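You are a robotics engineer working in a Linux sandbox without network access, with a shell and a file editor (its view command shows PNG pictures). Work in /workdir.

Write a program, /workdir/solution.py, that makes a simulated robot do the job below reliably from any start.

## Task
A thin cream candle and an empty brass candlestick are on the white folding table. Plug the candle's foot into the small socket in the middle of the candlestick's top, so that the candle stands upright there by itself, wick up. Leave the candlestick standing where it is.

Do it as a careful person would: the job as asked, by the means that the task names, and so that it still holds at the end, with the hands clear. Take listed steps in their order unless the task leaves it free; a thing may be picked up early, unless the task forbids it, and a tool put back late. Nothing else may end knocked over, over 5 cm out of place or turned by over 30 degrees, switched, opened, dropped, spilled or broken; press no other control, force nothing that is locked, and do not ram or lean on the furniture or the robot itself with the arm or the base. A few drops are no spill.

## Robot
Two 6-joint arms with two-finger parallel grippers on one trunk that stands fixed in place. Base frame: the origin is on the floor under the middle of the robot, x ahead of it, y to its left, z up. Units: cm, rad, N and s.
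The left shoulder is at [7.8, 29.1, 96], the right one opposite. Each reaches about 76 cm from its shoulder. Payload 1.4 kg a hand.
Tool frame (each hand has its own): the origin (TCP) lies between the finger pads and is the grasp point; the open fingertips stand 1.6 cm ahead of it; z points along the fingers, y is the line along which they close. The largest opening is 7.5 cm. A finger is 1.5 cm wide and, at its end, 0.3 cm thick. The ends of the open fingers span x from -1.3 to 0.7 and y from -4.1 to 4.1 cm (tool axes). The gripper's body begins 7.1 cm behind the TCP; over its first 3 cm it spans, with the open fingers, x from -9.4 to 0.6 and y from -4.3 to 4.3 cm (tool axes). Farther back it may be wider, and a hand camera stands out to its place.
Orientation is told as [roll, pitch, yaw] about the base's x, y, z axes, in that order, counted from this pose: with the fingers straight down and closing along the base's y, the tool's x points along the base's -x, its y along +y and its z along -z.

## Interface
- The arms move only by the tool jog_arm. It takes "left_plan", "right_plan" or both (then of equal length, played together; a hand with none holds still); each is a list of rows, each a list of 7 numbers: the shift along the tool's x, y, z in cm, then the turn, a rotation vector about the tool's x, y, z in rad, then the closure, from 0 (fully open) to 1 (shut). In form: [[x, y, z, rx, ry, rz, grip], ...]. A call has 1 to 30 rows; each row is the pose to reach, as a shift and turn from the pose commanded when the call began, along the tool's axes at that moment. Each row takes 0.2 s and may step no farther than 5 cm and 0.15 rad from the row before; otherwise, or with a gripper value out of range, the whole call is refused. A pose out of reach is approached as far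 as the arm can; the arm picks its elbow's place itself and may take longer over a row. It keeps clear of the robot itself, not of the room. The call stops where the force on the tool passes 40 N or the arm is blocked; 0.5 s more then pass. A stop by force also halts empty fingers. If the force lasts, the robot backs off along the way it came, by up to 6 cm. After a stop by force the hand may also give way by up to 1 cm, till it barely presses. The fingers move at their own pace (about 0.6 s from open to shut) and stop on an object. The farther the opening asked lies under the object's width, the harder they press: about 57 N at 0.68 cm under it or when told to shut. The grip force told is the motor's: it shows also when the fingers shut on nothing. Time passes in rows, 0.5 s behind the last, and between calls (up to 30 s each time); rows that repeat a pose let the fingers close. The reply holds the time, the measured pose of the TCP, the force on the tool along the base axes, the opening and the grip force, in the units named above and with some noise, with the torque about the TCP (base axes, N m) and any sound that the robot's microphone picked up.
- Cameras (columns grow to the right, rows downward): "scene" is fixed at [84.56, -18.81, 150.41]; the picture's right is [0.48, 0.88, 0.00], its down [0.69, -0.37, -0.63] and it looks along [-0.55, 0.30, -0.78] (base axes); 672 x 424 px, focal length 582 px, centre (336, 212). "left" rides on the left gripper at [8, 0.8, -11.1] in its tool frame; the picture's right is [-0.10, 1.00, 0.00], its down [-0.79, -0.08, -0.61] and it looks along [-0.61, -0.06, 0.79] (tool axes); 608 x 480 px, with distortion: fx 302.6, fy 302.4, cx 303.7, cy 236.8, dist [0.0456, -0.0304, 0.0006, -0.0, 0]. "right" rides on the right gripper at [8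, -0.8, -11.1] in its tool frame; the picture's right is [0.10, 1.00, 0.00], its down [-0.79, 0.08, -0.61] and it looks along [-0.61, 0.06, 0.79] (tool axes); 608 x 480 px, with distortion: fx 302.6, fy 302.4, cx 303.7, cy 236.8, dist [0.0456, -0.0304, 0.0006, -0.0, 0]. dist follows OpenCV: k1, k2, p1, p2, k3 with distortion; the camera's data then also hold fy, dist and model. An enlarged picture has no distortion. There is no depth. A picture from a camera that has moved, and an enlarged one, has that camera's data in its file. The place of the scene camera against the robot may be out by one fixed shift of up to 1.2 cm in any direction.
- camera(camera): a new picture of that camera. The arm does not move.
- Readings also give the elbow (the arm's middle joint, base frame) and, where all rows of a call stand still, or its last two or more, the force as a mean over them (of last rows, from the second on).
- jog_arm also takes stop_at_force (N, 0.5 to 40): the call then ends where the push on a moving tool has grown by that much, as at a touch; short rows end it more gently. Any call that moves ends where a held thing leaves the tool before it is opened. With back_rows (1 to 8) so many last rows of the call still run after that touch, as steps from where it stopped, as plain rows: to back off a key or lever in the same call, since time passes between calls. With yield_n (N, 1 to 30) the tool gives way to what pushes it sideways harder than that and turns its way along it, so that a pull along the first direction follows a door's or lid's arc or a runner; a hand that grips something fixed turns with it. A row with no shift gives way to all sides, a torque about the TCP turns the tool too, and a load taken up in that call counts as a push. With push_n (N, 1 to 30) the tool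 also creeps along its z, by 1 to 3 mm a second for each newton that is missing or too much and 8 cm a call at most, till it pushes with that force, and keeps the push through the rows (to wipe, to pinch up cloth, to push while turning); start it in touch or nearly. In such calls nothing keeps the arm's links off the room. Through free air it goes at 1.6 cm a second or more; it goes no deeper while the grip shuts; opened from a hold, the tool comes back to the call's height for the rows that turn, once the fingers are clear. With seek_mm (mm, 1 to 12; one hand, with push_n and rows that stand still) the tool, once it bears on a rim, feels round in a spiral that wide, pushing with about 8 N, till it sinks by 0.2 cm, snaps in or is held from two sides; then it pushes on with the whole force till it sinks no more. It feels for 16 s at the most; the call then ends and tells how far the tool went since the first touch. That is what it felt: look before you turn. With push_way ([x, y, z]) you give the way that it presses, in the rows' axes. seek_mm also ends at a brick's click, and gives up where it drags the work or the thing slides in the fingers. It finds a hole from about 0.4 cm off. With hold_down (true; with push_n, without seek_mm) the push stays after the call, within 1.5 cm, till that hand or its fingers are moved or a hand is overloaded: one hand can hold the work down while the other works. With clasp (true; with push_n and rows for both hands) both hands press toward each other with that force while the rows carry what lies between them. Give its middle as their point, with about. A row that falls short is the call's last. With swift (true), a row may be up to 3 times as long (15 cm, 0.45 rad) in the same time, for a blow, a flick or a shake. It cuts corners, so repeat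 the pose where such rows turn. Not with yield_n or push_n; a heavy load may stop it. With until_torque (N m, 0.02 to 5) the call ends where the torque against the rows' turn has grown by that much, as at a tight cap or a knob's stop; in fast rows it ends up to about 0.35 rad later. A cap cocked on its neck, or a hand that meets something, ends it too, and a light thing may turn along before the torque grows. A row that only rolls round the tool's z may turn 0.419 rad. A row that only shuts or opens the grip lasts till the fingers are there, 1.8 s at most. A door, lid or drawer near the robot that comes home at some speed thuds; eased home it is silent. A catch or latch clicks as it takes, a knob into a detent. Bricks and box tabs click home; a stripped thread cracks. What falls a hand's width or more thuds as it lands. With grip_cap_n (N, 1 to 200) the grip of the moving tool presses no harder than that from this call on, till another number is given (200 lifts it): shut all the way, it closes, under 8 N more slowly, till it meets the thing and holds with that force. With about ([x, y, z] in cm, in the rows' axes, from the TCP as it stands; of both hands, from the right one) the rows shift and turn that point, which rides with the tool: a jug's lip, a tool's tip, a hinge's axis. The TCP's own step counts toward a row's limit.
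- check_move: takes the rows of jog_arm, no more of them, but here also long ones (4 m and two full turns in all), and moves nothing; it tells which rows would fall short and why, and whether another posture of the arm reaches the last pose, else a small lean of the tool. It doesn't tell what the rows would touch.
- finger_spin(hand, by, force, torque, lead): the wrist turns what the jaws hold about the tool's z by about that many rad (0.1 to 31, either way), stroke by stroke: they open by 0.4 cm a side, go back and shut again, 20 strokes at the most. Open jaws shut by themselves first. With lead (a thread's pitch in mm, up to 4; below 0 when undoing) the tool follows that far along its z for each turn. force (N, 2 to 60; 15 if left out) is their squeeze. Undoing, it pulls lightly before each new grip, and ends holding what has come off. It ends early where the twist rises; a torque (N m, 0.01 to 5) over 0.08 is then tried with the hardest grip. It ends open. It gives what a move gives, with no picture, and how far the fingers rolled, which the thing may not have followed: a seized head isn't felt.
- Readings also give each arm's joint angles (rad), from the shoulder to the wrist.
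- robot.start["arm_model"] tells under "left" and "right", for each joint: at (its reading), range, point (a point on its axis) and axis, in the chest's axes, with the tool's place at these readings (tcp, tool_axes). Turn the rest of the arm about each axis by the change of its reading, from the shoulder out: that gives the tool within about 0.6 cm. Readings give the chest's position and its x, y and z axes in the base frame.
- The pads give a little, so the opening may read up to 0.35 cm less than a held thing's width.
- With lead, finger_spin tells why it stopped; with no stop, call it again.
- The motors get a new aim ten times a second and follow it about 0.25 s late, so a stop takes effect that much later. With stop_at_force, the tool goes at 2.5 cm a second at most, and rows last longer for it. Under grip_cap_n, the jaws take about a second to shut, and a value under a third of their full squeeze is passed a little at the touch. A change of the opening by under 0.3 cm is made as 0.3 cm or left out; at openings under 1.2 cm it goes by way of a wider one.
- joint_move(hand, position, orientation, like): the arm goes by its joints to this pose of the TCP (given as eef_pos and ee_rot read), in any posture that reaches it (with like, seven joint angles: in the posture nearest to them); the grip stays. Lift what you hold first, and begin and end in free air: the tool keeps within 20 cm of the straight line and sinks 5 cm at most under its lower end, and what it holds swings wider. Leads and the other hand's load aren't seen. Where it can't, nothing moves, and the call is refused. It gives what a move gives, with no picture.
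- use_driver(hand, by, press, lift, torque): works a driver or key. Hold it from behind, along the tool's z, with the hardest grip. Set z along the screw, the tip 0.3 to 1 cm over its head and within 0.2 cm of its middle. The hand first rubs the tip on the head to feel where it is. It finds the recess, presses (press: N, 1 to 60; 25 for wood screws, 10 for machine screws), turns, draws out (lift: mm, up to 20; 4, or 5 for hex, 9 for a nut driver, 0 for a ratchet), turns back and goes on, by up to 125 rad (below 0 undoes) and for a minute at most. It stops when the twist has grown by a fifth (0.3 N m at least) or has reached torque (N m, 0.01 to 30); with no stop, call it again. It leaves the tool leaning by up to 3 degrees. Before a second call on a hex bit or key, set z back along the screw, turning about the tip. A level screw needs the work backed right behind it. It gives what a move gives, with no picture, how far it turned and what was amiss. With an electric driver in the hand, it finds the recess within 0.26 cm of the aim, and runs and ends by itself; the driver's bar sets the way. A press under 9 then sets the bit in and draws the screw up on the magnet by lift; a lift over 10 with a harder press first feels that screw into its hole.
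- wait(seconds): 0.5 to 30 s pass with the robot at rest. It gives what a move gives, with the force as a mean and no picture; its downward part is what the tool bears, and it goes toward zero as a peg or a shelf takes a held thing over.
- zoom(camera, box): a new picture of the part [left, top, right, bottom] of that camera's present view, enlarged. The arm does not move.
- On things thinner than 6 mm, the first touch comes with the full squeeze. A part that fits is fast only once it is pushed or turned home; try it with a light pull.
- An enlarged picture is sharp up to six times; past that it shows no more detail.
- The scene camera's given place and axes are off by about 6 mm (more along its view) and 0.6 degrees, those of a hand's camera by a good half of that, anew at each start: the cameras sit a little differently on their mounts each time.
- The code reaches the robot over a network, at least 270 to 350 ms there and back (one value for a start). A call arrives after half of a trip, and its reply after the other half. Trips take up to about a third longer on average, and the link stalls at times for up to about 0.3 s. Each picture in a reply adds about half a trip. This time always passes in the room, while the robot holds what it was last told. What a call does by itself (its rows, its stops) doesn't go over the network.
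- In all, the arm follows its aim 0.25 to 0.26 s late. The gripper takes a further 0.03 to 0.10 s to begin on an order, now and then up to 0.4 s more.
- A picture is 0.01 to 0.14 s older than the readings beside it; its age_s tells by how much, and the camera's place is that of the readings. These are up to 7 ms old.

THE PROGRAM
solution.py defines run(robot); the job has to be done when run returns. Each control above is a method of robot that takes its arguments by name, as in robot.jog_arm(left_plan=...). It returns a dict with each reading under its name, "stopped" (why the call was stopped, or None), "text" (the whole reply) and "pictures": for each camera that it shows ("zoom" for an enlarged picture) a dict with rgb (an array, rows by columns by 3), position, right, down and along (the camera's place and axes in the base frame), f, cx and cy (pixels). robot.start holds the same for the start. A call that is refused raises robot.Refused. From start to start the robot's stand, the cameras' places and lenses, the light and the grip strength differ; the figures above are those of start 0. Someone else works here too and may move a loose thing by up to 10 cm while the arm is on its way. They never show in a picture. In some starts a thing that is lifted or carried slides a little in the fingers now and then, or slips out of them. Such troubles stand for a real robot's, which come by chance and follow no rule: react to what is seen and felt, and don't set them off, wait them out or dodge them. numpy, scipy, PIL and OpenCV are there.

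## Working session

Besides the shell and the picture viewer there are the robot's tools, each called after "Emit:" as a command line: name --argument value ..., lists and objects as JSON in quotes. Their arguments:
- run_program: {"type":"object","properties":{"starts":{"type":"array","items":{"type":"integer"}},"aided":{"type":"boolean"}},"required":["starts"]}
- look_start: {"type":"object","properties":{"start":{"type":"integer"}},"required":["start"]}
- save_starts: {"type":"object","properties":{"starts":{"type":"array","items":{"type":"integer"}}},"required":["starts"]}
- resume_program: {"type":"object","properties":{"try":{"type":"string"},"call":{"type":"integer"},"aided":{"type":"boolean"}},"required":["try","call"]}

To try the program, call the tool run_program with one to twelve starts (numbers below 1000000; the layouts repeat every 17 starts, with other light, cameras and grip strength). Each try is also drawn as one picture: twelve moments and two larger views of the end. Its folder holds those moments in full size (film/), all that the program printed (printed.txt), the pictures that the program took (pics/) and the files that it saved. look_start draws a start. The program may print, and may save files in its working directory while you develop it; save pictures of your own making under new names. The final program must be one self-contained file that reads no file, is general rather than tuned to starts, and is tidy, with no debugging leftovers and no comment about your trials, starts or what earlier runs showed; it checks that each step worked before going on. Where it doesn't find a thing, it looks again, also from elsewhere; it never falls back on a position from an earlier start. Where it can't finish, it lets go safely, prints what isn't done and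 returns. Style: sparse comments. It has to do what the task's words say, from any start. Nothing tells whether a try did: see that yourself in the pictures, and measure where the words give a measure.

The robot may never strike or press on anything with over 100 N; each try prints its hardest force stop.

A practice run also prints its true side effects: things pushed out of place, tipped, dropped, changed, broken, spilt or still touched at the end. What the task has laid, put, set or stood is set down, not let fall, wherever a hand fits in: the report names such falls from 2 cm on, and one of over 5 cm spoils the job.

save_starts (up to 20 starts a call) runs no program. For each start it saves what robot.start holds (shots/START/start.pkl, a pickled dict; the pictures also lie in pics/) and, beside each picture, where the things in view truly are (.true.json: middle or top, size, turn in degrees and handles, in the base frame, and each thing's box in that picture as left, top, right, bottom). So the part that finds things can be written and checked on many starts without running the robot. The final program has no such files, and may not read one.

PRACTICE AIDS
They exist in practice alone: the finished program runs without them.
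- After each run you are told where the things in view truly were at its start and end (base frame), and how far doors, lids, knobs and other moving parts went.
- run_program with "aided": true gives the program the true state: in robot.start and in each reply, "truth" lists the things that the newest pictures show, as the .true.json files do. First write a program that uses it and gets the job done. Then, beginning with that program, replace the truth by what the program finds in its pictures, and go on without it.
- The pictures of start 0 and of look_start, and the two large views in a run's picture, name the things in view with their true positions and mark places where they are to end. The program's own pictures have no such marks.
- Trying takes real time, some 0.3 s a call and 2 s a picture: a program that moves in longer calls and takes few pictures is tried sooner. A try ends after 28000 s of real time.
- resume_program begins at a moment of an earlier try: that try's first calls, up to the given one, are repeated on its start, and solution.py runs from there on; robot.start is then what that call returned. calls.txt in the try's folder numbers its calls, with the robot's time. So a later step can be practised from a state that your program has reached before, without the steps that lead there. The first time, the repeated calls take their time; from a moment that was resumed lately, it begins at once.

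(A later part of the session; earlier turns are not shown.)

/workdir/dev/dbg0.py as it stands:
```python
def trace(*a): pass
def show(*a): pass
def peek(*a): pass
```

```bash
cd /workdir/dev; cat kin.py
```

```text
import numpy as np
from scipy.spatial.transform import Rotation

DEG = np.pi / 180
UP = np.array([0.0, 0.0, 1.0])
TOOL_DOWN = np.diag([-1.0, 1.0, -1.0])


def unit(v):
    v = np.asarray(v, float)
    return v / max(np.linalg.norm(v), 1e-12)


def rot(vec):
    return Rotation.from_rotvec(np.asarray(vec, float)).as_matrix()


def rotvec(matrix):
    return Rotation.from_matrix(matrix).as_rotvec()


def wrap(angle):
    return (angle + np.pi) % (2 * np.pi) - np.pi


class Kinematics:
    """Closed-form model of one arm: base yaw, three pitch joints, wrist yaw and roll."""

    def __init__(self, model, chest):
        keep = [0, 1, 3, 4, 5, 6]
        self.at = np.array(model["at"])[keep]
        self.range = np.array(model["range"])[keep]
        self.points = np.array(model["point"])[keep] + chest
        self.axes = np.array([unit(a) for a in np.array(model["axis"])[keep]])
        self.tcp = np.array(model["tcp"]) + chest
        self.tool = Rotation.from_matrix(np.array(model["tool_axes"]).T).as_matrix()
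        p, a = self.points, self.axes
        self.base = p[0].copy()
        wrist = p[4] + a[4] * ((p[5] - p[4]) @ a[4])
        self.wrist_in_tool = self.tool.T @ (wrist - self.tcp)
        out = np.cross(a[1], UP)
        self.shoulder = np.array([(p[1] - p[0]) @ out, p[1][2]])
        self.links = [np.linalg.norm(v) for v in (p[2] - p[1], p[3] - p[2], wrist - p[3])]
        self.signs = np.array([np.sign(a[0][2]), 1, 1, 1, 1, 1.0])
        self.zero = np.zeros(6)
        raw = self.angles(self.tcp, self.tool)[0]
        for joint in (4, 5):
            q = self.at.copy()
            q[joint] += 0.05
            self.signs[joint] = np.sign(wrap(self.angles(*self.forward(q))[0] - raw)[joint])
        self.zero = self.at - self.signs * raw

    def forward(self, q):
        turn, shift = np.eye(3), np.zeros(3)
        for point, axis, change in zip(self.points, self.axes, np.asarray(q) - self.at):
            step = rot(axis * change)
            shift = shift + turn @ (point - step @ point)
            turn = turn @ step
        return turn @ self.tcp + shift, turn @ self.tool

    def link_ends(self, q):
        yaw, lift, bend = ((q - self.zero) * self.signs)[:3]
        out = np.array([np.cos(yaw), np.sin(yaw), 0.0])
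        shoulder = self.base * (1, 1, 0) + out * self.shoulder[0] + UP * self.shoulder[1]
        elbow = shoulder + self.links[0] * (out * np.cos(lift) - UP * np.sin(lift))
        return elbow, elbow + self.links[1] * (out * np.cos(lift + bend) - UP * np.sin(lift + bend))

    def angles(self, pos, axes):
        wrist = pos + axes @ self.wrist_in_tool
        yaw = np.arctan2(wrist[1] - self.base[1], wrist[0] - self.base[0])
        out = np.array([np.cos(yaw), np.sin(yaw), 0.0])
        side = np.array([-out[1], out[0], 0.0])
        z = axes[:, 2]
        swing = np.arcsin(np.clip(z @ side, -1, 1))
        pitch = np.arctan2(-z[2], z @ out)
        under = -np.sin(pitch) * out - np.cos(pitch) * UP
        roll = np.arctan2(axes[:, 1] @ under, axes[:, 0] @ under)
        upper, fore, hand = self.links
        reach = (wrist - self.base) @ out - hand * np.cos(pitch) - self.shoulder[0]
        rise = wrist[2] + hand * np.sin(pitch) - self.shoulder[1]
        span = np.hypot(reach, rise)
        bend = np.arccos(np.clip((span ** 2 - upper ** 2 - fore ** 2) / (2 * upper * fore), -1, 1))
        lift = -np.arctan2(rise, reach) - np.arctan2(fore * np.sin(bend), upper + fore * np.cos(bend))
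        return np.array([yaw, lift, bend, pitch - lift - bend, swing, roll]), upper + fore - span

    def inverse(self, pos, axes):
        """Joint angles, spare reach (cm) and the least room to a joint limit (rad)."""
        raw, spare = self.angles(pos, axes)
        middle = self.range.mean(1)
        q = middle + wrap(self.zero + self.signs * raw - middle)
        return q, spare, np.minimum(q - self.range[:, 0], self.range[:, 1] - q).min()
```

```bash
cd /workdir/dev; cat see.py
```

```text
import cv2
from kin import *
from dbg0 import *

TABLE_Z = 76.0
WICK_MARK = 0.16
RADIUS, LENGTH = 1.0, 9.5
STICK_HEIGHT, SOCKET_DEPTH = 14.7, 2.15
# Profiles as (radius, height); the candle's origin is its foot, the candlestick's the middle of its rim.
CANDLE = np.array([(0, 0), (0.84, 0), (0.99, 0.15), (0.99, 9.35), (0.84, 9.5), (0, 9.5)])
CANDLE_TOP = np.vstack([(0.99, 3.0), CANDLE[3:]])
STICK = np.array([(0, 0), (3.47, 0), (3.47, 0.8), (0.85, 2.05), (1.34, 6.0), (0.76, 10.03),
                  (1.75, 12.53), (1.36, 12.53), (1.36, 14.7), (0, 14.7)]) - (0, STICK_HEIGHT)


def rows_unit(v):
    return v / np.maximum(np.linalg.norm(v, axis=-1, keepdims=True), 1e-9)


def turn_onto(a, b):
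    across = np.cross(a, b)
    return rot(unit(across) * np.arctan2(np.linalg.norm(across), a @ b))


def blur(image, sigma):
    return cv2.GaussianBlur(image.astype(np.float32), (0, 0), sigma)


def ramp(values, low, high):
    return np.clip((values - low) / (high - low), 0, 1).astype(np.float32)


def sample(image, uv):
    flat = np.asarray(uv, np.float32).reshape(-1, uv.shape[-2], 2)
    out = cv2.remap(image, flat[..., 0], flat[..., 1], cv2.INTER_LINEAR, borderMode=cv2.BORDER_REPLICATE)
    return out.reshape(uv.shape[:-1] + image.shape[2:])


class Lens:
    def __init__(self, picture):
        self.pos = np.array(picture["position"], float)
        axes = np.array([picture["right"], picture["down"], picture["along"]], float).T
        self.axes = Rotation.from_matrix(axes).as_matrix()
        self.f = np.array([picture["f"], picture.get("fy", picture["f"])])
        self.centre = np.array([picture["cx"], picture["cy"]]) - 0.5
        self.dist = np.array(picture.get("dist", np.zeros(5)), float)
        self.size = np.array(np.shape(picture["rgb"])[1::-1])

    def project(self, points):
        local = (np.asarray(points) - self.pos) @ self.axes
        xy = local[..., :2] / np.maximum(local[..., 2:], 0.1)
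        r2 = np.minimum((xy ** 2).sum(-1, keepdims=True), 2.0)
        return xy * (1 + self.dist[0] * r2 + self.dist[1] * r2 ** 2) * self.f + self.centre

    def shows(self, uv, margin=3):
        return ((uv >= margin) & (uv <= self.size - 1 - margin)).all(-1)

    def scale(self, point):
        return self.f[0] / max((point - self.pos) @ self.axes[:, 2], 1.0)


class View(Lens):
    """A picture with its colour classes, taken against the white that it shows."""

    def __init__(self, picture):
        super().__init__(picture)
        rgb = blur(np.asarray(picture["rgb"]), 0.8)
        pale = (rgb.min(2) > 0.68 * rgb.max(2)) & (rgb.mean(2) > 90)
        rgb = rgb / (np.median(rgb[pale], axis=0) if pale.sum() > 500 else 180.0)
        r, g, b = np.moveaxis(rgb, 2, 0)
        self.light = rgb.mean(2).astype(np.float32)
        self.tone = np.dstack([self.light, 2.5 * (g - b), 1.5 * (r - g)]).astype(np.float32)
        red, yellow = np.log((r + 0.05) / (g + 0.05)), np.log((g + 0.05) / (b + 0.05))
        self.brass = ramp(yellow - 0.8 * red, 0.17, 0.4)
        self.pale = ramp(np.abs(red + yellow), 0.42, 0.3) * ramp(self.light, 0.35, 0.5)
        self.warmth = (yellow - 0.4 * red).astype(np.float32)
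        self.floor = ramp(red, 0.15, 0.25) * ramp(self.light, 0.3, 0.4) * (1 - self.brass)
        self.cream = ramp(blur(self.warmth, 1.0), 0.015, 0.055) * self.pale


def outline(profile, origin, axis, eye, gap):
    """Points of a turned shape's silhouette and their outward normals."""
    height = (eye - origin) @ axis
    front = unit(eye - origin - height * axis)
    away = (eye - origin) @ front
    r, h = profile.T
    dr, dh = np.diff(r), np.diff(h)
    marks = []
    for i in range(len(dr)):
        count = int(np.hypot(dr[i], dh[i]) / gap)
        if dh[i] > 0 and count:
            cos = (r[i] - dr[i] * (h[i] - height) / dh[i]) / away
            if abs(cos) < 1:
                marks += [(i, (k + 0.5) / count, side * np.arccos(cos), 0) for k in range(count) for side in (1, -1)]
        if i and dr[i - 1] * dh[i] > dh[i - 1] * dr[i]:
            angles = np.linspace(-np.pi, np.pi, int(2 * np.pi * r[i] / gap), endpoint=False)
            facing = [dh[j] * (away * np.cos(angles) - r[i]) - dr[j] * (height - h[i]) for j in (i - 1, i)]
            marks += [(i, 0, angle, 1) for angle in angles[facing[0] * facing[1] < 0]]
    i, part, angle, ring = np.array(marks).T[:, :, None]
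    i = i.astype(int)
    radial = np.cos(angle) * front + np.sin(angle) * np.cross(axis, front)
    points = origin + radial * (r[i] + part * dr[i]) + axis * (h[i] + part * dh[i])
    rays = rows_unit(points - eye)
    normals = rows_unit(np.cross(np.where(ring > 0, np.cross(axis, radial), radial * dr[i] + axis * dh[i]), rays))
    faces = [rows_unit(radial * dh[j] - axis * dr[j]) for j in (i, i - 1)]
    normals *= np.sign((normals * (faces[0] + ring * faces[1])).sum(1, keepdims=True))
    probes = (points + 0.08 * normals - origin)[:, None] + rays[:, None] * np.linspace(-12, 12, 97)[:, None]
    level = probes @ axis
    solid = np.interp(level, h + 1e-6 * np.arange(len(h)), r, left=0, right=0)
    free = ((probes ** 2).sum(-1) - level ** 2 >= solid ** 2).all(1)
    return points[free], normals[free]


def flat_outline(view, points, normals):
    uv = view.project(points)
    return uv, rows_unit(view.project(points + 0.01 * normals) - uv)


def match(view, profile, guesses, reach, turn, sizes):
    """Best placing of the silhouette near the guesses: shifted by `reach` cm, turned and resized in the picture."""
    brass = profile is STICK
    middle = guesses[0][0] + guesses[0][1] * (0 if brass else 4)
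    shrink = min(1.0, (10 if brass else 14) / view.scale(middle))
    pixel = shrink * view.scale(middle)
    tone, area = (cv2.resize(m, None, fx=shrink, fy=shrink, interpolation=cv2.INTER_AREA)
                  for m in (view.tone, view.brass if brass else view.cream))
    gx, gy = (cv2.Sobel(blur(tone, 0.6), cv2.CV_32F, *d) / 8 for d in ((1, 0), (0, 1)))
    span = int(reach * pixel) + 1
    pad = 2 * span + 1
    edge_maps = []
    for angle in np.arange(8) * np.pi / 8:
        across = np.linalg.norm(gx * np.cos(angle) + gy * np.sin(angle), axis=2)
        along = np.linalg.norm(gy * np.cos(angle) - gx * np.sin(angle), axis=2)
        edge = blur(np.maximum(across - along, 0) / (across + 0.02), 0.6)
        edge_maps.append(np.pad(edge * (0.5 if brass else 1.0), pad, constant_values=0.15))
    inner, outer = np.pad(0.5 * area, pad, constant_values=0.25), np.pad(-0.5 * area, pad)
    limit = np.array(area.shape[::-1]) + span

    def add(total, maps, spots):
        for image, (u, v) in zip(maps, np.clip(np.rint(spots), -span - 1, limit).astype(int) + pad):
            total += image[v - span:v + span + 1, u - span:u + span + 1]

    grid = np.arange(-span, span + 1) / span
    off_centre = 0.03 * (grid[:, None] ** 2 + grid ** 2)
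    best = (-np.inf,)
    for origin, axis in guesses:
        points, normals = outline(profile, origin, axis, view.pos, 0.35)
        sight = unit(middle - view.pos)
        for angle in np.linspace(-turn, turn, 2 * int(np.ceil(turn / 0.035)) + 1):
            spin = rot(sight * angle)
            for size in sizes:
                centre = view.pos + (middle - view.pos) / size
                uv, n = flat_outline(view, centre + (points - middle) @ spin.T, normals @ spin.T)
                uv = (uv + 0.5) * shrink - 0.5
                bins = np.rint(np.arctan2(n[:, 1], n[:, 0]) * 8 / np.pi).astype(int) % 8
                total = np.zeros((pad, pad), np.float32)
                add(total, [edge_maps[b] for b in bins], uv)
                add(total, [inner] * len(uv), uv - n * max(1.5, 0.25 * pixel))
                add(total, [outer] * len(uv), uv + n * max(1.5, 0.25 * pixel))
                total = total / len(uv) - off_centre
                v, u = np.unravel_index(total.argmax(), total.shape)
                if total[v, u] > best[0]:
                    shift = view.axes[:, :2] @ (u - span, v - span) / (pixel * size)
                    best = (total[v, u], centre + shift + spin @ (origin - middle), spin @ axis)
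    return best[1:]


def find_edges(view, uv, n, width, brass_depth):
    """The strongest edge along each normal: its offset in pixels and its strength."""
    steps = np.arange(-width - 1, width + 1.01, 0.5)
    lines = uv[:, None] + n[:, None] * steps[:, None]
    spread = [lines + k * (n[:, ::-1] * (1, -1))[:, None] for k in (-3, -1.5, 0, 1.5, 3)]
    tone = np.mean([sample(view.tone, s) for s in spread], 0)
    strength = np.linalg.norm(tone[:, 2:] - tone[:, :-2], axis=2)
    if brass_depth:
        drop = sample(view.brass, lines - brass_depth * n[:, None]) - sample(view.brass, lines + 3 * n[:, None])
        strength *= 0.05 + ramp(drop[:, 1:-1], 0.0, 0.6)
    rows = np.arange(len(uv))
    peak = (strength * np.exp(-0.4 * (steps[1:-1] / width) ** 2))[:, 1:-1].argmax(1) + 1
    a, b, c = (strength[rows, peak + k] for k in (-1, 0, 1))
    offset = steps[peak + 1] + 0.5 * np.clip(0.5 * (a - c) / np.minimum(a - 2 * b + c, -1e-6), -1, 1)
    return offset, b * (b >= np.maximum(a, c) * 0.98)


class Fit:
    """A shape's pose in one picture, refined on its edges, with the share of the outline that was met."""

    def __init__(self, view, profile, origin, axis, tilt_slack=0.15):
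        self.view, self.origin, self.axis = view, origin, axis
        brass = profile is STICK
        scale = view.scale(origin)
        across = np.linalg.svd(axis[None])[2][1:]
        prior = np.array([1 / 2.0] * 3 + [1 / tilt_slack] * 2) ** 2
        moved = np.zeros(5)
        self.met = self.level = self.side = np.zeros(0)
        for width in (0.3 * scale, 0.2 * scale, 0.1 * scale, 0, 0):
            width = max(np.rint(width), 2.5)
            points, normals = outline(profile, self.origin, self.axis, view.pos, min(0.14, 8 / scale))
            uv, n = flat_outline(view, points, normals)
            seen = view.shows(uv, 5)
            if seen.sum() < 12:
                self.met = self.level = self.side = np.zeros(0)
                return
            points, normals, uv, n = points[seen], normals[seen], uv[seen], n[seen]
            offset, strength = find_edges(view, uv, n, width, brass * max(3, 0.25 * scale))
            motions = list(np.eye(3)) + [np.cross(a, points - self.origin) for a in across]
            jac = np.array([((view.project(points + 1e-3 * m) - uv) * n).sum(1) / 1e-3 for m in motions]).T
            trust = ramp(strength, 0.0, 0.08 if brass else 0.025)
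            step = np.zeros(5)
            for spread in np.geomspace(width / 2, max(0.5, width / 8), 8):
                weight = 0.5 * trust / (1 + ((offset - jac @ step) / spread) ** 2) ** 2
                normal = jac.T @ (jac * weight[:, None]) + np.diag(prior)
                step = np.linalg.solve(normal, jac.T @ (weight * offset) - prior * moved)
            moved += step
            self.level = (points - self.origin) @ self.axis
            self.origin, self.axis = self.origin + step[:3], rot(step[3:] @ across) @ self.axis
        self.met = (np.abs(offset - jac @ step) < max(1.0, (0.06 if brass else 0.035) * scale)) & (trust > 0.35)
        self.side = normals @ unit(np.cross(self.axis, self.origin - view.pos))
        self.colour = sample(view.brass if brass else view.cream, (uv - n * max(2, 0.3 * scale))[None])[0]

    def share(self, low=-np.inf, high=np.inf, part="sides"):
        """Met share of the outline between two heights: of the worse long side, or of the end."""
        band = (self.level >= low) & (self.level <= high)
        groups = [abs(self.side) < 0.85] if part == "end" else [self.side > 0.85, self.side < -0.85]
        return min(self.met[band & g].mean() if (band & g).sum() >= 4 else 0.0 for g in groups)

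    def tint(self, low=-np.inf, high=np.inf):
        band = (self.level >= low) & (self.level <= high)
        return self.colour[band].mean() if band.any() else 0.0


def fit_stick(view, top, axis=UP, reach=3.0, turn=0.12, sizes=(0.92, 1.0, 1.08), tilt_slack=0.1):
    return Fit(view, STICK, *match(view, STICK, [(top, axis)], reach, turn, sizes), tilt_slack)


def fit_candle(view, guesses, reach=2.0, turn=0.1, sizes=(0.93, 1.0, 1.07), tilt_slack=0.15, profile=CANDLE):
    return Fit(view, profile, *match(view, profile, guesses, reach, turn, sizes), tilt_slack)


def is_stick(fit):
    return fit.share() > 0.5 and fit.tint() > 0.5 and fit.axis[2] > np.cos(12 * DEG)


def is_candle(fit):
    ends = fit.share(high=1, part="end"), fit.share(low=LENGTH - 1, part="end")
    return fit.share() > 0.6 and fit.tint() > 0.5 and max(ends) > 0.5


def shows_foot(fit):
    return fit.share(high=3) > 0.55 and fit.share(high=1, part="end") > 0.45 and fit.tint(high=3) > 0.35


def shows_top(fit):
    return fit.share(low=LENGTH - 3) > 0.55 and fit.share(low=LENGTH - 1, part="end") > 0.45 and fit.tint(low=LENGTH - 3) > 0.35


def shows_candle(fit):
    return is_candle(fit) or shows_foot(fit) or shows_top(fit)


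def table_grid(step, z):
    x, y = np.meshgrid(np.arange(30, 100, step), np.arange(-45, 45, step), indexing="ij")
    return np.dstack([x, y, np.full_like(x, z)])


def peaks(score, count, apart, floor):
    score = score.copy()
    for _ in range(count):
        i, j = np.unravel_index(score.argmax(), score.shape)
        if score[i, j] < floor:
            return
        yield i, j
        score[max(0, i - apart):i + apart, max(0, j - apart):j + apart] = -np.inf


def stick_candidates(view):
    """Rim positions at which the picture has a brass column with nothing like it to either side."""
    found = []
    for drop in (0.0, -3.0, 3.0):
        tops = table_grid(0.6, TABLE_Z + STICK_HEIGHT + drop)
        side = rows_unit(np.cross(tops - view.pos, UP))
        score = np.zeros(tops.shape[:2])
        levels = (-0.5, -1.5, -2.5, -3.5, -5.5, -7, -8.5, -10, -11.5, -14)
        for level in levels:
            radius = np.interp(level, STICK[:, 1], STICK[:, 0])
            spots = [view.project(tops + UP * level + side * k) for k in (-radius / 2, radius / 2, -radius - 1.2, radius + 1.2)]
            a, b, c, d = (sample(view.brass, s) * view.shows(s) for s in spots)
            score += ((a + b) - (c + d)) / (2 * len(levels))
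        found += [(score[p] - 0.01 * abs(drop), tops[p]) for p in peaks(score, 2, 10, 0.35)]
    return [top for _, top in sorted(found, key=lambda f: -f[0])[:3]]


def candle_candidates(view):
    """(foot, axis) of cream bars lying on the white table; which end is which is still open."""
    step = 0.25
    grid = table_grid(step, TABLE_Z + RADIUS)
    uv = view.project(grid)
    pale = sample(view.pale, uv) * view.shows(uv)
    warmth = sample(view.warmth, uv)
    around = blur(warmth * pale, 16) / (blur(pale, 16) + 1e-3)
    cream = np.clip((warmth - around) / 0.05, -0.3, 1) * pale
    i, j = np.meshgrid(*[np.arange(-30, 31) * step] * 2, indexing="ij")
    scores = []
    angles = np.arange(18) * np.pi / 18
    for angle in angles:
        u, v = i * np.cos(angle) + j * np.sin(angle), j * np.cos(angle) - i * np.sin(angle)
        parts = [(abs(u) < 4.3) & (abs(v) < 0.7), (abs(u) < 4.3) & (abs(v - 2.6) < 0.6), (abs(u) < 4.3) & (abs(v + 2.6) < 0.6),
                 (abs(abs(u) - 6.3) < 0.8) & (abs(v) < 0.7)]
        bar, left, right, ends = (cv2.filter2D(cream, -1, (p / p.sum()).astype(np.float32)) for p in parts)
        scores.append(bar - np.maximum(np.maximum(left, right), 0) - 0.5 * np.maximum(ends, 0))
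    scores = np.array(scores)
    found = []
    for p in peaks(scores.max(0) * ramp(blur(pale, 16), 0.25, 0.5), 3, 20, 0.25):
        angle = angles[scores[:, p[0], p[1]].argmax()]
        axis = np.array([np.cos(angle), np.sin(angle), 0.0])
        found.append((grid[p] - axis * LENGTH / 2, axis))
    return found


def end_marks(fit):
    """For the candle's top and its foot: how plainly a thin dark wick sticks out, and whether the end is seen to be bare."""
    view = fit.view
    scale = view.scale(fit.origin)
    size = 2 * int(0.2 * scale) + 3
    closed = cv2.morphologyEx(view.light, cv2.MORPH_CLOSE, np.ones((size, size), np.uint8))
    thin_dark = (closed - view.light) / (closed + 0.1)
    wick, bare = [], []
    for end, out in ((fit.origin + fit.axis * LENGTH, fit.axis), (fit.origin, -fit.axis)):
        sight = unit(end - view.pos)
        side = unit(np.cross(out, sight))
        spots = end + out * np.linspace(0.15, 0.85, 8)[:, None, None] + side * np.linspace(-0.25, 0.25, 11)[:, None]
        uv = view.project(spots)
        wick.append(np.sort((sample(thin_dark, uv) * view.shows(uv)).max(1))[-2])
        in_sight = scale > 14 and out @ sight < 0.3 and view.shows(uv).all() and sample(view.pale, uv).mean() > 0.9
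        bare.append(in_sight and wick[-1] < WICK_MARK / 2)
    return wick, bare


def wick_sign(fit):
    """+1 if the wick is at the end the fit's axis points to, -1 if at the other, 0 if the picture doesn't tell."""
    wick, bare = end_marks(fit)
    if max(wick) > max(WICK_MARK, 2.5 * min(wick)):
        return 1 if wick[0] > wick[1] else -1
    return int(bare[1]) - int(bare[0])


def relate(candle, stick):
    """Foot offset, axis, line of sight and distance, counted from the candlestick's rim and its upright."""
    upright = turn_onto(stick.axis, UP)
    sight = stick.origin - stick.view.pos
    return upright @ (candle.origin - stick.origin), upright @ candle.axis, upright @ unit(sight), np.linalg.norm(sight)


def fuse(sightings):
    """Foot offset and axis of the candle from several cameras, each sure only across its line of sight."""
    weights, tilt_weights = [], []
    for offset, axis, sight, distance in sightings:
        across = 0.015 + 0.0004 * distance + 0.015 * np.linalg.norm(offset)
        weights.append(np.linalg.inv(across ** 2 * np.eye(3) + (0.15 + 0.03 * distance) ** 2 * np.outer(sight, sight)))
        level = unit(sight[:2])
        tilt_weights.append(np.linalg.inv((0.5 * DEG) ** 2 * np.eye(2) + (5 * DEG) ** 2 * np.outer(level, level)))
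    offset = np.linalg.solve(sum(weights), sum(w @ s[0] for w, s in zip(weights, sightings)))
    tilt = np.linalg.solve(sum(tilt_weights), sum(w @ s[1][:2] for w, s in zip(tilt_weights, sightings)))
    misfit = max(np.sqrt((s[0] - offset) @ w @ (s[0] - offset)) for w, s in zip(weights, sightings))
    doubt = np.sqrt(np.linalg.eigvalsh(np.linalg.inv(sum(weights))[:2, :2])[-1])
    return offset, unit([*tilt, np.sqrt(max(1 - tilt @ tilt, 0.01))]), misfit, doubt


def depth_in_socket(stick):
    """How deep a candle that stands upright on the candlestick is set, by the height of its top; None if there is none."""
    view = stick.view
    candle = fit_candle(view, [(stick.origin - stick.axis * SOCKET_DEPTH / 2, stick.axis)], 2.0, 0.07, (0.95, 1.0, 1.05), 0.04, CANDLE_TOP)
    show(candle, CANDLE_TOP, "top")
    if not shows_top(candle):
        return None
    upright = turn_onto(stick.axis, UP)
    eye = upright @ (view.pos - stick.origin)
    ray = upright @ (candle.origin + candle.axis * LENGTH - view.pos)
    top = eye - ray * (eye[:2] @ ray[:2]) / (ray[:2] @ ray[:2])
    trace("   top", view.camera, top, end_marks(candle)[0])
    return LENGTH - top[2] if np.linalg.norm(top[:2]) < 0.8 else None
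```

```bash
cd /workdir/dev; sed -n 1,480p act.py
```

```text
import itertools
from see import *

OPEN_WIDTH = 7.5
HOLD_HEIGHT = 4.3
ENTRY_LEAN = 10 * DEG
DIP_STEP = 0.007
WANTED_GAP = 4.5
# Friction lets a joint rest this far (rad) behind its command, at the least.
JOINT_LAG = np.array([3, 11, 7, 7, 6, 5]) * 1e-3
# The hand's outline as spheres (x, y, z, radius) in its tool frame.
HAND_SPHERES = np.array(
    [(8, 0, -11.1, 2.6), (3.5, 0, -12.5, 1.5), (-4.4, 0, -13, 3.6), (-4.4, 0, -18.5, 4.0)]
    + [(x, y, -8.6, 2.0) for x in (-7.6, -4.4, -1.2) for y in (-3.6, 0, 3.6)]
    + [(x, y, z, 1.4) for x, z in ((-0.7, -4.8), (-4.2, -4.8), (-1.2, -2.2)) for y in (-2.6, 2.6)])
TIP_SPHERES = np.array([(-0.3, y, 0.6, 1.0) for y in (-2.2, 2.2)])


class Setback(Exception):
    """A step didn't work out; the job is taken up again from what is seen then."""


class BadHold(Setback):
    """The candle has to be laid down and taken anew."""


class DeadEnd(Exception):
    """The job can't be finished."""


class Arm:
    def __init__(self, robot, name):
        self.robot, self.name = robot, name
        start = robot.start
        self.kin = Kinematics(start["arm_model"][name], np.array(start["chest position"]))
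        self.read(start)
        self.lens = Lens(start["pictures"][name])
        self.mount = self.axes.T @ (self.lens.pos - self.pos), self.axes.T @ self.lens.axes
        self.aim, self.lead = self.q.copy(), np.zeros(6)
        self.width = self.opening
        self.held = None
        self.adrift = False
        self.missed_looks = 0

    def read(self, reply):
        self.pos = np.array(reply[self.name + "_eef_pos"], float)
        self.axes = Rotation.from_euler("xyz", reply[self.name + "_ee_rot"]).as_matrix() @ TOOL_DOWN
        self.q = self.kin.inverse(self.pos, self.axes)[0]
        self.opening = reply[self.name + "_opening"]
        self.angles = list(reply[self.name + "_joint angles"])

    def read_camera(self, lens):
        self.axes = lens.axes @ self.mount[1].T
        self.pos = lens.pos - self.axes @ self.mount[0]
        self.q = self.kin.inverse(self.pos, self.axes)[0]

    def camera_lens(self):
        self.lens.pos, self.lens.axes = self.pos + self.axes @ self.mount[0], self.axes @ self.mount[1]
        return self.lens

    def to_tool(self, foot, axis):
        return self.axes.T @ (foot - self.pos), self.axes.T @ axis

    def candle(self):
        return self.pos + self.axes @ self.held[0], self.axes @ self.held[1]

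    def joints(self, pos, axes):
        q, spare, room = self.kin.inverse(pos, axes)
        if spare < 0.25 or room < -0.12:
            raise Setback(f"the {self.name} arm doesn't reach")
        return np.clip(q, self.kin.range[:, 0] + 0.02, self.kin.range[:, 1] - 0.02)

    def spheres(self, q):
        """Rough body of the arm: hand first, then fingertips and load, then the links."""
        pos, axes = self.kin.forward(q)
        local = [HAND_SPHERES, TIP_SPHERES]
        if self.held is not None:
            local.append([(*(self.held[0] + self.held[1] * h), RADIUS) for h in np.linspace(1, LENGTH - 1, 4)])
        local = np.vstack(local)
        elbow, wrist = self.kin.link_ends(q)
        links = [(*(elbow + (wrist - elbow) * t), 4.5) for t in (0, 0.33, 0.67, 1)]
        return np.vstack([np.column_stack([pos + local[:, :3] @ axes.T, local[:, 3]]), links])

    def play(self, path, widths=None):
        """One row for each posture, each joint commanded ahead by the lag of its friction; false if cut short."""
        widths = np.broadcast_to(self.width if widths is None else widths, len(path))
        sag = self.aim - self.q - self.lead
        if np.abs(path[-1] - self.q).max() > 0.3:
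            sag = np.clip(sag, -0.004, 0.004)
        aims, last, lead = [], self.q.copy(), self.lead
        for q in path:
            moves = np.abs(q - last) > 1e-3
            lead = np.where(moves, np.sign(q - last) * JOINT_LAG, lead)
            last = np.where(moves, q, last)
            aims.append(np.clip(q + sag + lead, self.kin.range[:, 0] + 0.005, self.kin.range[:, 1] - 0.005))
            aims[-1][2] = max(aims[-1][2], self.kin.zero[2] + 0.12)
        arrived = self.send(aims, widths)
        self.lead = np.clip(self.aim - self.q - sag, -JOINT_LAG, JOINT_LAG) * arrived
        return arrived

    def send(self, aims, widths):
        plan = [(self.aim, self.width)]
        for aim, width in zip(aims, widths):
            count = int(self.rows_between(plan[-1][0], aim, 3.5, 0.12)) + 1
            plan += [(q, width) for q in np.linspace(plan[-1][0], aim, count + 1)[1:]]
        for first in range(1, len(plan), 24):
            pos, axes = self.kin.forward(self.aim)
            rows = []
            for aim, width in plan[first:first + 24]:
                p, r = self.kin.forward(aim)
                closure = np.clip(1 - width / OPEN_WIDTH, 0, 1)
                rows.append([float(v) for v in (*(axes.T @ (p - pos)), *rotvec(axes.T @ r), closure)])
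            reply = self.robot.jog_arm(**{self.name + "_plan": rows})
            self.read(reply)
            self.aim, self.width = self.q.copy() if reply["stopped"] else aim, width
            fell_short = any("out of reach" in key for key in reply)
            self.adrift |= fell_short
            trace(self.name, "cut short", reply["stopped"], [v for k, v in reply.items() if "out of reach" in k]) if reply["stopped"] or fell_short else 0
            if self.held is not None and width == 0 and self.opening < 1.5:
                self.held = None
                raise Setback("the candle slipped out of the fingers")
            if reply["stopped"] or fell_short:
                return False
        return True

    def anchor(self):
        """Commands the present pose outright: a row that fell short leaves the command unknown."""
        q = self.q.copy()
        orientation = Rotation.from_matrix(self.axes @ TOOL_DOWN).as_euler("xyz")
        try:
            self.read(self.robot.joint_move(hand=self.name, position=self.pos.tolist(), orientation=orientation.tolist(), like=self.angles))
            self.adrift = False
        except self.robot.Refused:
            trace("anchor refused")
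            pass
        trace("anchor", np.rint(1000 * (self.aim - q)), np.rint(1000 * (self.q - q)))
        self.aim, self.lead = q, np.zeros(6)

    def rows_between(self, a, b, stride, turn):
        (p, r), (next_p, next_r) = self.kin.forward(a), self.kin.forward(b)
        return max(np.linalg.norm(next_p - p) / stride, np.linalg.norm(rotvec(r.T @ next_r)) / turn)

    def steps(self, corners, stride):
        """Postures along a joint path, at most `stride` cm apart and eased at both ends."""
        fine = np.vstack([np.linspace(a, b, 12, endpoint=False) for a, b in zip(corners, corners[1:])] + [corners[-1]])
        rows = [self.rows_between(a, b, stride, 0.085) + 1e-9 for a, b in zip(fine, fine[1:])]
        along = np.concatenate([[0], np.cumsum(rows)])
        number = np.arange(1, int(np.ceil(along[-1])) + 3)
        pace = np.minimum(1, 0.4 * np.minimum(number, number[::-1]))
        marks = np.cumsum(pace) / pace.sum() * along[-1]
        return np.column_stack([np.interp(marks, along, column) for column in fine.T])

    def glide(self, pos, axes=None, width=None, stride=1.5):
        """Straight move of the tool."""
        turn = np.zeros(3) if axes is None else rotvec(axes @ self.axes.T)
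        shares = np.linspace(0, 1, int(np.linalg.norm(pos - self.pos) / 2) + 2)[1:]
        corners = [self.joints(self.pos + (pos - self.pos) * t, rot(turn * t) @ self.axes) for t in shares]
        return self.play(self.steps([self.q] + corners, stride), width)

    def settle(self, pos, axes, within, width=None, stride=1.5):
        for _ in range(3):
            arrived = self.glide(pos, axes, width, stride)
            if not arrived or np.linalg.norm(self.pos - pos) < within:
                break
        return arrived

    def back_off(self, shift):
        """Moves by `shift`, and toward the shoulder as well where the arm is too short for that."""
        self.lead = self.aim - self.q
        inward = unit((self.kin.base - self.pos) * (1, 1, 0))
        spare = self.kin.inverse(self.pos + shift, self.axes)[1]
        self.glide(self.pos + shift + inward * 1.3 * max(0, 0.6 - spare), stride=1.0)

    def slopes(self):
        """How the held candle's foot and its axis change with each joint, per rad."""
        def candle(q):
            pos, axes = self.kin.forward(q)
            return np.concatenate([pos + axes @ self.held[0], axes @ self.held[1]])

        return np.array([candle(self.q + step) - candle(self.q) for step in 1e-3 * np.eye(6)]).T / 1e-3

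    def turn_joints(self, dip=0.0, pitch=0.0, swing=0.0, roll=0.0, rows=1):
        """Turns single joints while friction holds the others; `dip` at the shoulder moves the hand almost plumb."""
        change = np.array([0, dip, 0, pitch, swing, roll])
        self.send([self.aim + change * (row + 1) / rows for row in range(rows)], [self.width] * rows)
        self.lead = np.clip(self.aim - self.q, -JOINT_LAG, JOINT_LAG)

    def dip_step(self, way):
        """The shoulder's next step down (1) or up (-1), with the slack of its friction taken up."""
        return way * max(DIP_STEP, JOINT_LAG[1] - way * (self.aim - self.q)[1])

    def dip_to(self, height):
        """Lowers the tool to this height at most; true if it has come to rest lightly on something."""
        for _ in range(28):
            resting = (self.aim - self.q)[1] > 4 * JOINT_LAG[1]
            if resting or self.pos[2] <= height:
                return resting
            self.turn_joints(self.dip_step(1))
        return False

    def trim_foot(self, spot):
        """Brings the held candle's foot over the spot with the wrist alone."""
        for _ in range(5):
            slopes = self.slopes()[:2, 3:5]
            turns = np.linalg.solve(slopes, (spot - self.candle()[0])[:2])
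            turns *= np.abs(turns) * np.linalg.norm(slopes, axis=0) > 0.05
            if not turns.any():
                return
            self.turn_joints(0, *np.clip(0.7 * turns + 0.002 * np.sign(turns), -0.02, 0.02))

    def lift_foot(self, height):
        for _ in range(20):
            if self.candle()[0][2] >= height:
                return
            self.turn_joints(self.dip_step(-1), rows=2)
        raise Setback("the candle doesn't come up")

    def shut(self):
        self.send([self.aim] * 3, [0] * 3)

    def open(self, width):
        """Takes back what the command lies beyond a thing that the tool presses on, and opens the fingers."""
        self.lead = np.clip(self.aim - self.q, -JOINT_LAG, JOINT_LAG)
        self.send([self.q + self.lead] * 4, [self.width] + [width] * 3)


def level_way(heading):
    return np.array([np.cos(heading), np.sin(heading), 0.0])


def heading_to(arm, point):
    return np.arctan2(point[1] - arm.kin.base[1], point[0] - arm.kin.base[0])


def pitched_axes(heading, pitch):
    out = level_way(heading)
    z, x = out * np.cos(pitch) - UP * np.sin(pitch), -UP * np.cos(pitch) - out * np.sin(pitch)
    return np.column_stack([x, np.cross(z, x), z])


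def grasp_axes(axis, lean, roll, toward):
    """Tool axes for a lying candle: x toward its foot (or its wick), leaning along it and rolled about it."""
    ahead = -axis * toward
    side = unit(np.cross(ahead, UP))
    down = np.cross(ahead, side) * np.cos(roll) + side * np.sin(roll)
    z = down * np.cos(lean) + ahead * np.sin(lean)
    x = ahead * np.cos(lean) - down * np.sin(lean)
    return np.column_stack([x, np.cross(z, x), z])


def grasp_point(centre, axes, width):
    """The TCP at which the lower fingertip meets the table, with the candle's axis between the fingers."""
    corners = np.array([(x, y * (width / 2 + 0.3), 1.6) for x in (-1.1, 0.5) for y in (-1, 1)]) @ axes.T
    return centre - axes[:, 2] * (RADIUS + corners[:, 2].min()) / axes[2, 2]


def planned_hold(height, lean=0.0):
    """Foot and axis of the candle in the tool frame after a grasp at this height above its foot."""
    turn = rot([0, -lean, 0])
    return turn @ (height, 0, 0.9), turn @ (-1, 0, 0)


def upright_pose(held, foot, heading):
    """Tool pose that stands the held candle upright with its foot at the given point."""
    level = pitched_axes(heading, 0.0)
    axes = turn_onto(level @ held[1], UP) @ level
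    return foot - axes @ held[0], axes


class Job:
    def __init__(self, robot):
        self.robot = robot
        self.arms = {name: Arm(robot, name) for name in ("right", "left")}
        self.scene = Lens(robot.start["pictures"]["scene"])
        self.ground = table_grid(1.0, TABLE_Z)
        self.table_votes = np.zeros(self.ground.shape[:2])
        self.rim = self.socket = None
        self.seen_rim = {}
        self.wick_way = np.zeros(3)
        self.pick_pose = None
        self.plug_tries = self.layings = 0
        self.plugged = False
        self.short_arms = set()

    def other(self, arm):
        return self.arms["left" if arm.name == "right" else "right"]

    def carrier(self):
        return next((arm for arm in self.arms.values() if arm.held is not None), None)

    # Looking

    def look(self, camera, centre=None, size=None):
        """A new picture, enlarged to about `size` cm round `centre` if these are given."""
        arm = self.arms.get(camera)
        lens = arm.camera_lens() if arm else self.scene
        zoom = 1 if centre is None else min(6, lens.size[1] / (size * lens.scale(centre)))
        if zoom < 1.15:
            picture = self.robot.camera(camera=camera)["pictures"][camera]
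        else:
            half = lens.size / zoom / 2
            middle = np.clip(lens.project(centre), half, lens.size - half)
            box = [float(v) for v in (*np.maximum(middle - half, 0), *np.minimum(middle + half, lens.size))]
            picture = self.robot.zoom(camera=camera, box=box)["pictures"]["zoom"]
        view = View(picture)
        view.camera = camera
        if arm:
            arm.read_camera(view)
        return view

    def note_table(self, view):
        uv = view.project(self.ground)
        near = np.linalg.norm(self.ground - view.pos, axis=2) < (200 if view.camera == "scene" else 32)
        self.table_votes += (sample(view.pale, uv) - 3 * sample(view.floor, uv)) * view.shows(uv) * near

    def stick_near(self, camera, top):
        fit = fit_stick(self.look(camera, top - UP * 5, 26), top, reach=4, sizes=(0.86, 0.93, 1.0, 1.07, 1.15))
        show(fit, STICK, "find")
        return fit if is_stick(fit) else None

    def stick_in(self, view):
        return next(filter(None, (self.stick_near(view.camera, top) for top in stick_candidates(view))), None)

    def note_stick(self, fit):
        """Takes the rim's place from a fit; the known height and the upright stand correct the camera's errors."""
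        camera = fit.view.camera
        self.seen_rim[camera] = fit.origin, fit.axis
        height = TABLE_Z + STICK_HEIGHT
        if camera == "scene":
            ray = fit.origin - fit.view.pos
            rim = fit.origin + 0.5 * ray * (height - fit.origin[2]) / ray[2]
        else:
            pivot = self.arms[camera].pos
            rim = pivot + turn_onto(fit.axis, UP) @ (fit.origin - pivot)
        self.rim = np.array([*rim[:2], height])

    def stick_moved(self, camera):
        """Looks whether the candlestick has left the place where this resting camera saw it, and notes the new one."""
        before = self.seen_rim[camera][0] if camera in self.seen_rim else self.rim
        fit = self.stick_near(camera, before) or self.stick_in(self.look(camera))
        if fit is None:
            return False
        sight = unit(before - fit.view.pos)
        shift = fit.origin - before
        moved = np.linalg.norm(shift - 0.7 * sight * (shift @ sight)) > (0.8 if camera in self.seen_rim else 3.0)
        if moved:
            trace("stick moved", camera, before, fit.origin)
            self.seen_rim.clear()
            self.note_stick(fit)
        self.seen_rim[camera] = fit.origin, fit.axis
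        return moved

    def candle_in(self, view):
        """Foot and axis of the lying candle, and whether the picture tells its wick end; None if it isn't seen."""
        for foot, axis in candle_candidates(view):
            close = self.look(view.camera, foot + axis * LENGTH / 2, 15)
            fit = fit_candle(close, [(foot, axis)], 2.0, 0.17, (0.85, 0.92, 1.0, 1.08, 1.17), 0.05)
            show(fit, CANDLE, "find")
            if is_candle(fit):
                ray = fit.origin + fit.axis * LENGTH / 2 - close.pos
                centre = close.pos + ray * (0.5 + 0.5 * (TABLE_Z + RADIUS - close.pos[2]) / ray[2])
                centre[2] = TABLE_Z + RADIUS
                sign = wick_sign(fit)
                axis = unit(fit.axis * (1, 1, 0)) * (sign or np.sign(fit.axis @ self.wick_way) or 1)
                return centre - axis * LENGTH / 2, axis, sign != 0
        return None

    def views(self):
        """Pictures of the table: from the scene camera, then from the free hands at one place after another."""
        for swing, out in ((0, 30), (-20, 34), (20, 34), (0, 42), (-40, 34), (40, 34)):
            view = self.look("scene")
            self.note_table(view)
            yield view
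            for arm in self.arms.values():
                if arm.held is None:
                    heading = heading_to(arm, (60, 0)) + swing * DEG * np.sign(-arm.kin.base[1])
                    place = arm.kin.base + out * level_way(heading)
                    try:
                        self.park(self.other(arm))
                        self.travel(arm, np.array([*place[:2], TABLE_Z + 29]), pitched_axes(heading, 57 * DEG), OPEN_WIDTH)
                    except Setback:
                        continue
                    yield self.look(arm.name)

    def survey(self):
        """Finds the candlestick and gives the lying candle's foot and axis, or None if it stands in the socket."""
        stick = candle = None
        for count, view in enumerate(self.views()):
            fit = self.stick_in(view) if stick is None or candle is None else None
            if fit:
                stick = fit
                self.note_stick(fit)
            if not (candle and candle[2]):
                candle = self.candle_in(view) or candle
            if stick and candle and (candle[2] or count >= 2):
                trace("survey", self.rim, candle)
                self.plugged = False
                return candle[:2]
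            if fit and not candle and self.is_seated([view.camera]):
                self.plugged = True
                return None
        if stick and candle:
            return candle[:2]
        raise DeadEnd("can't find the " + ("candle on the table" if stick else "candlestick standing on the table"))

    def find_stick(self):
        fit = next(filter(None, map(self.stick_in, self.views())), None)
        if fit is None:
            raise DeadEnd("can't find the candlestick standing on the table")
        self.note_stick(fit)

    # Moving

    def clearance(self, arm, q, others=None):
        """Least gap (cm) of the arm to the table, the candlestick and the other arm."""
        body = arm.spheres(q)
        hand = body[:len(HAND_SPHERES)]
        gaps = [(hand[:, 2] - hand[:, 3]).min() - TABLE_Z, (body[:, 2] - body[:, 3]).min() - TABLE_Z + 3]
        if self.rim is not None:
            aside = np.linalg.norm(body[:, :2] - self.rim[:2], axis=1)
            for radius, top in ((1.8, self.rim[2] + LENGTH * self.plugged), (3.6, TABLE_Z + 1.5)):
                gaps.append((np.hypot(np.maximum(aside - radius, 0), np.maximum(body[:, 2] - top, 0)) - body[:, 3]).min())
        if others is not None:
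            apart = np.linalg.norm(body[:, None, :3] - others[:, :3], axis=2) - body[:, 3:] - others[:, 3]
            gaps.append(apart.min() - 4.5)
        return min(gaps)

    def travel(self, arm, pos, axes, width=None):
        """Long move by the joints, by way of a detour where the direct path isn't clear."""
        goal = arm.joints(pos, axes)
        if arm.adrift:
            arm.anchor()
        others = self.other(arm).spheres(self.other(arm).q)
        ends = [min(WANTED_GAP, self.clearance(arm, q, others) - 0.3) for q in (arm.q, goal)]

        def margin(corners):
            fine = np.vstack([np.linspace(a, b, 10) for a, b in zip(corners, corners[1:])])
            wanted = np.interp(np.linspace(0, 1, len(fine)), (0, 0.3, 0.7, 1), (ends[0], WANTED_GAP, WANTED_GAP, ends[1]))
            return min(self.clearance(arm, q, others) - w for q, w in zip(fine, wanted))

        def aside(q, back, rise):
            p, r = arm.kin.forward(q)
            q, spare, room = arm.kin.inverse(p + UP * rise - back * unit((p - arm.kin.base) * (1, 1, 0)), r)
            return [q] if spare > 0.5 and room > 0.02 else []

        shifts = ((0, 5), (5, 5), (8, 0), (3, 10), (10, 10), (15, 5), (8, 18), (16, 18))
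        routes = [[]] + [aside((arm.q + goal) / 2, *s) for s in shifts] + [aside(arm.q, *s) + aside(goal, *s) for s in shifts]
        best = None
        for route in routes:
            score = margin([arm.q, *route, goal])
            if best is None or score > best[0]:
                best = score, route
            if score >= 0:
                break
        trace("travel", arm.name, pos, best[0], len(best[1]), ends)
        if best[0] < 1.5 - WANTED_GAP or ends[1] < 0:
            raise Setback(f"no clear way for the {arm.name} arm")
        self.seen_rim.pop(arm.name, None)
        if not arm.play(arm.steps([arm.q, *best[1], goal], 2.5), width):
            raise Setback(f"the {arm.name} arm was stopped on its way")

    def park(self, arm):
        """Takes an empty hand off the table and to its own side, unless it is there already."""
        reach = (arm.pos - arm.kin.base)[:2]
        inward = reach[1] * np.sign(-arm.kin.base[1])
        if arm.held is None and (np.linalg.norm(reach) > 37 or inward > 9):
            heading = 0.3 * heading_to(arm, (60, 0))
            place = arm.kin.base + 30 * level_way(heading)
            self.travel(arm, np.array([*place[:2], TABLE_Z + 27]), pitched_axes(heading, 60 * DEG))

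    # Planning

    def strain(self, arm, pos, axes, spare_wanted):
        """Cost of a pose near the arm's limits or for a hand that sees poorly (infinite out of reach), and the posture."""
        q, spare, room = arm.kin.inverse(pos, axes)
        if spare < spare_wanted or room < 0.0:
            return np.inf, q
        return 3 * max(0, spare_wanted + 2 - spare) + 40 * max(0, 0.15 - room) + 6 * arm.missed_looks ** 2, q

    def socket_strain(self, arm, held, spare_wanted=1.5):
```

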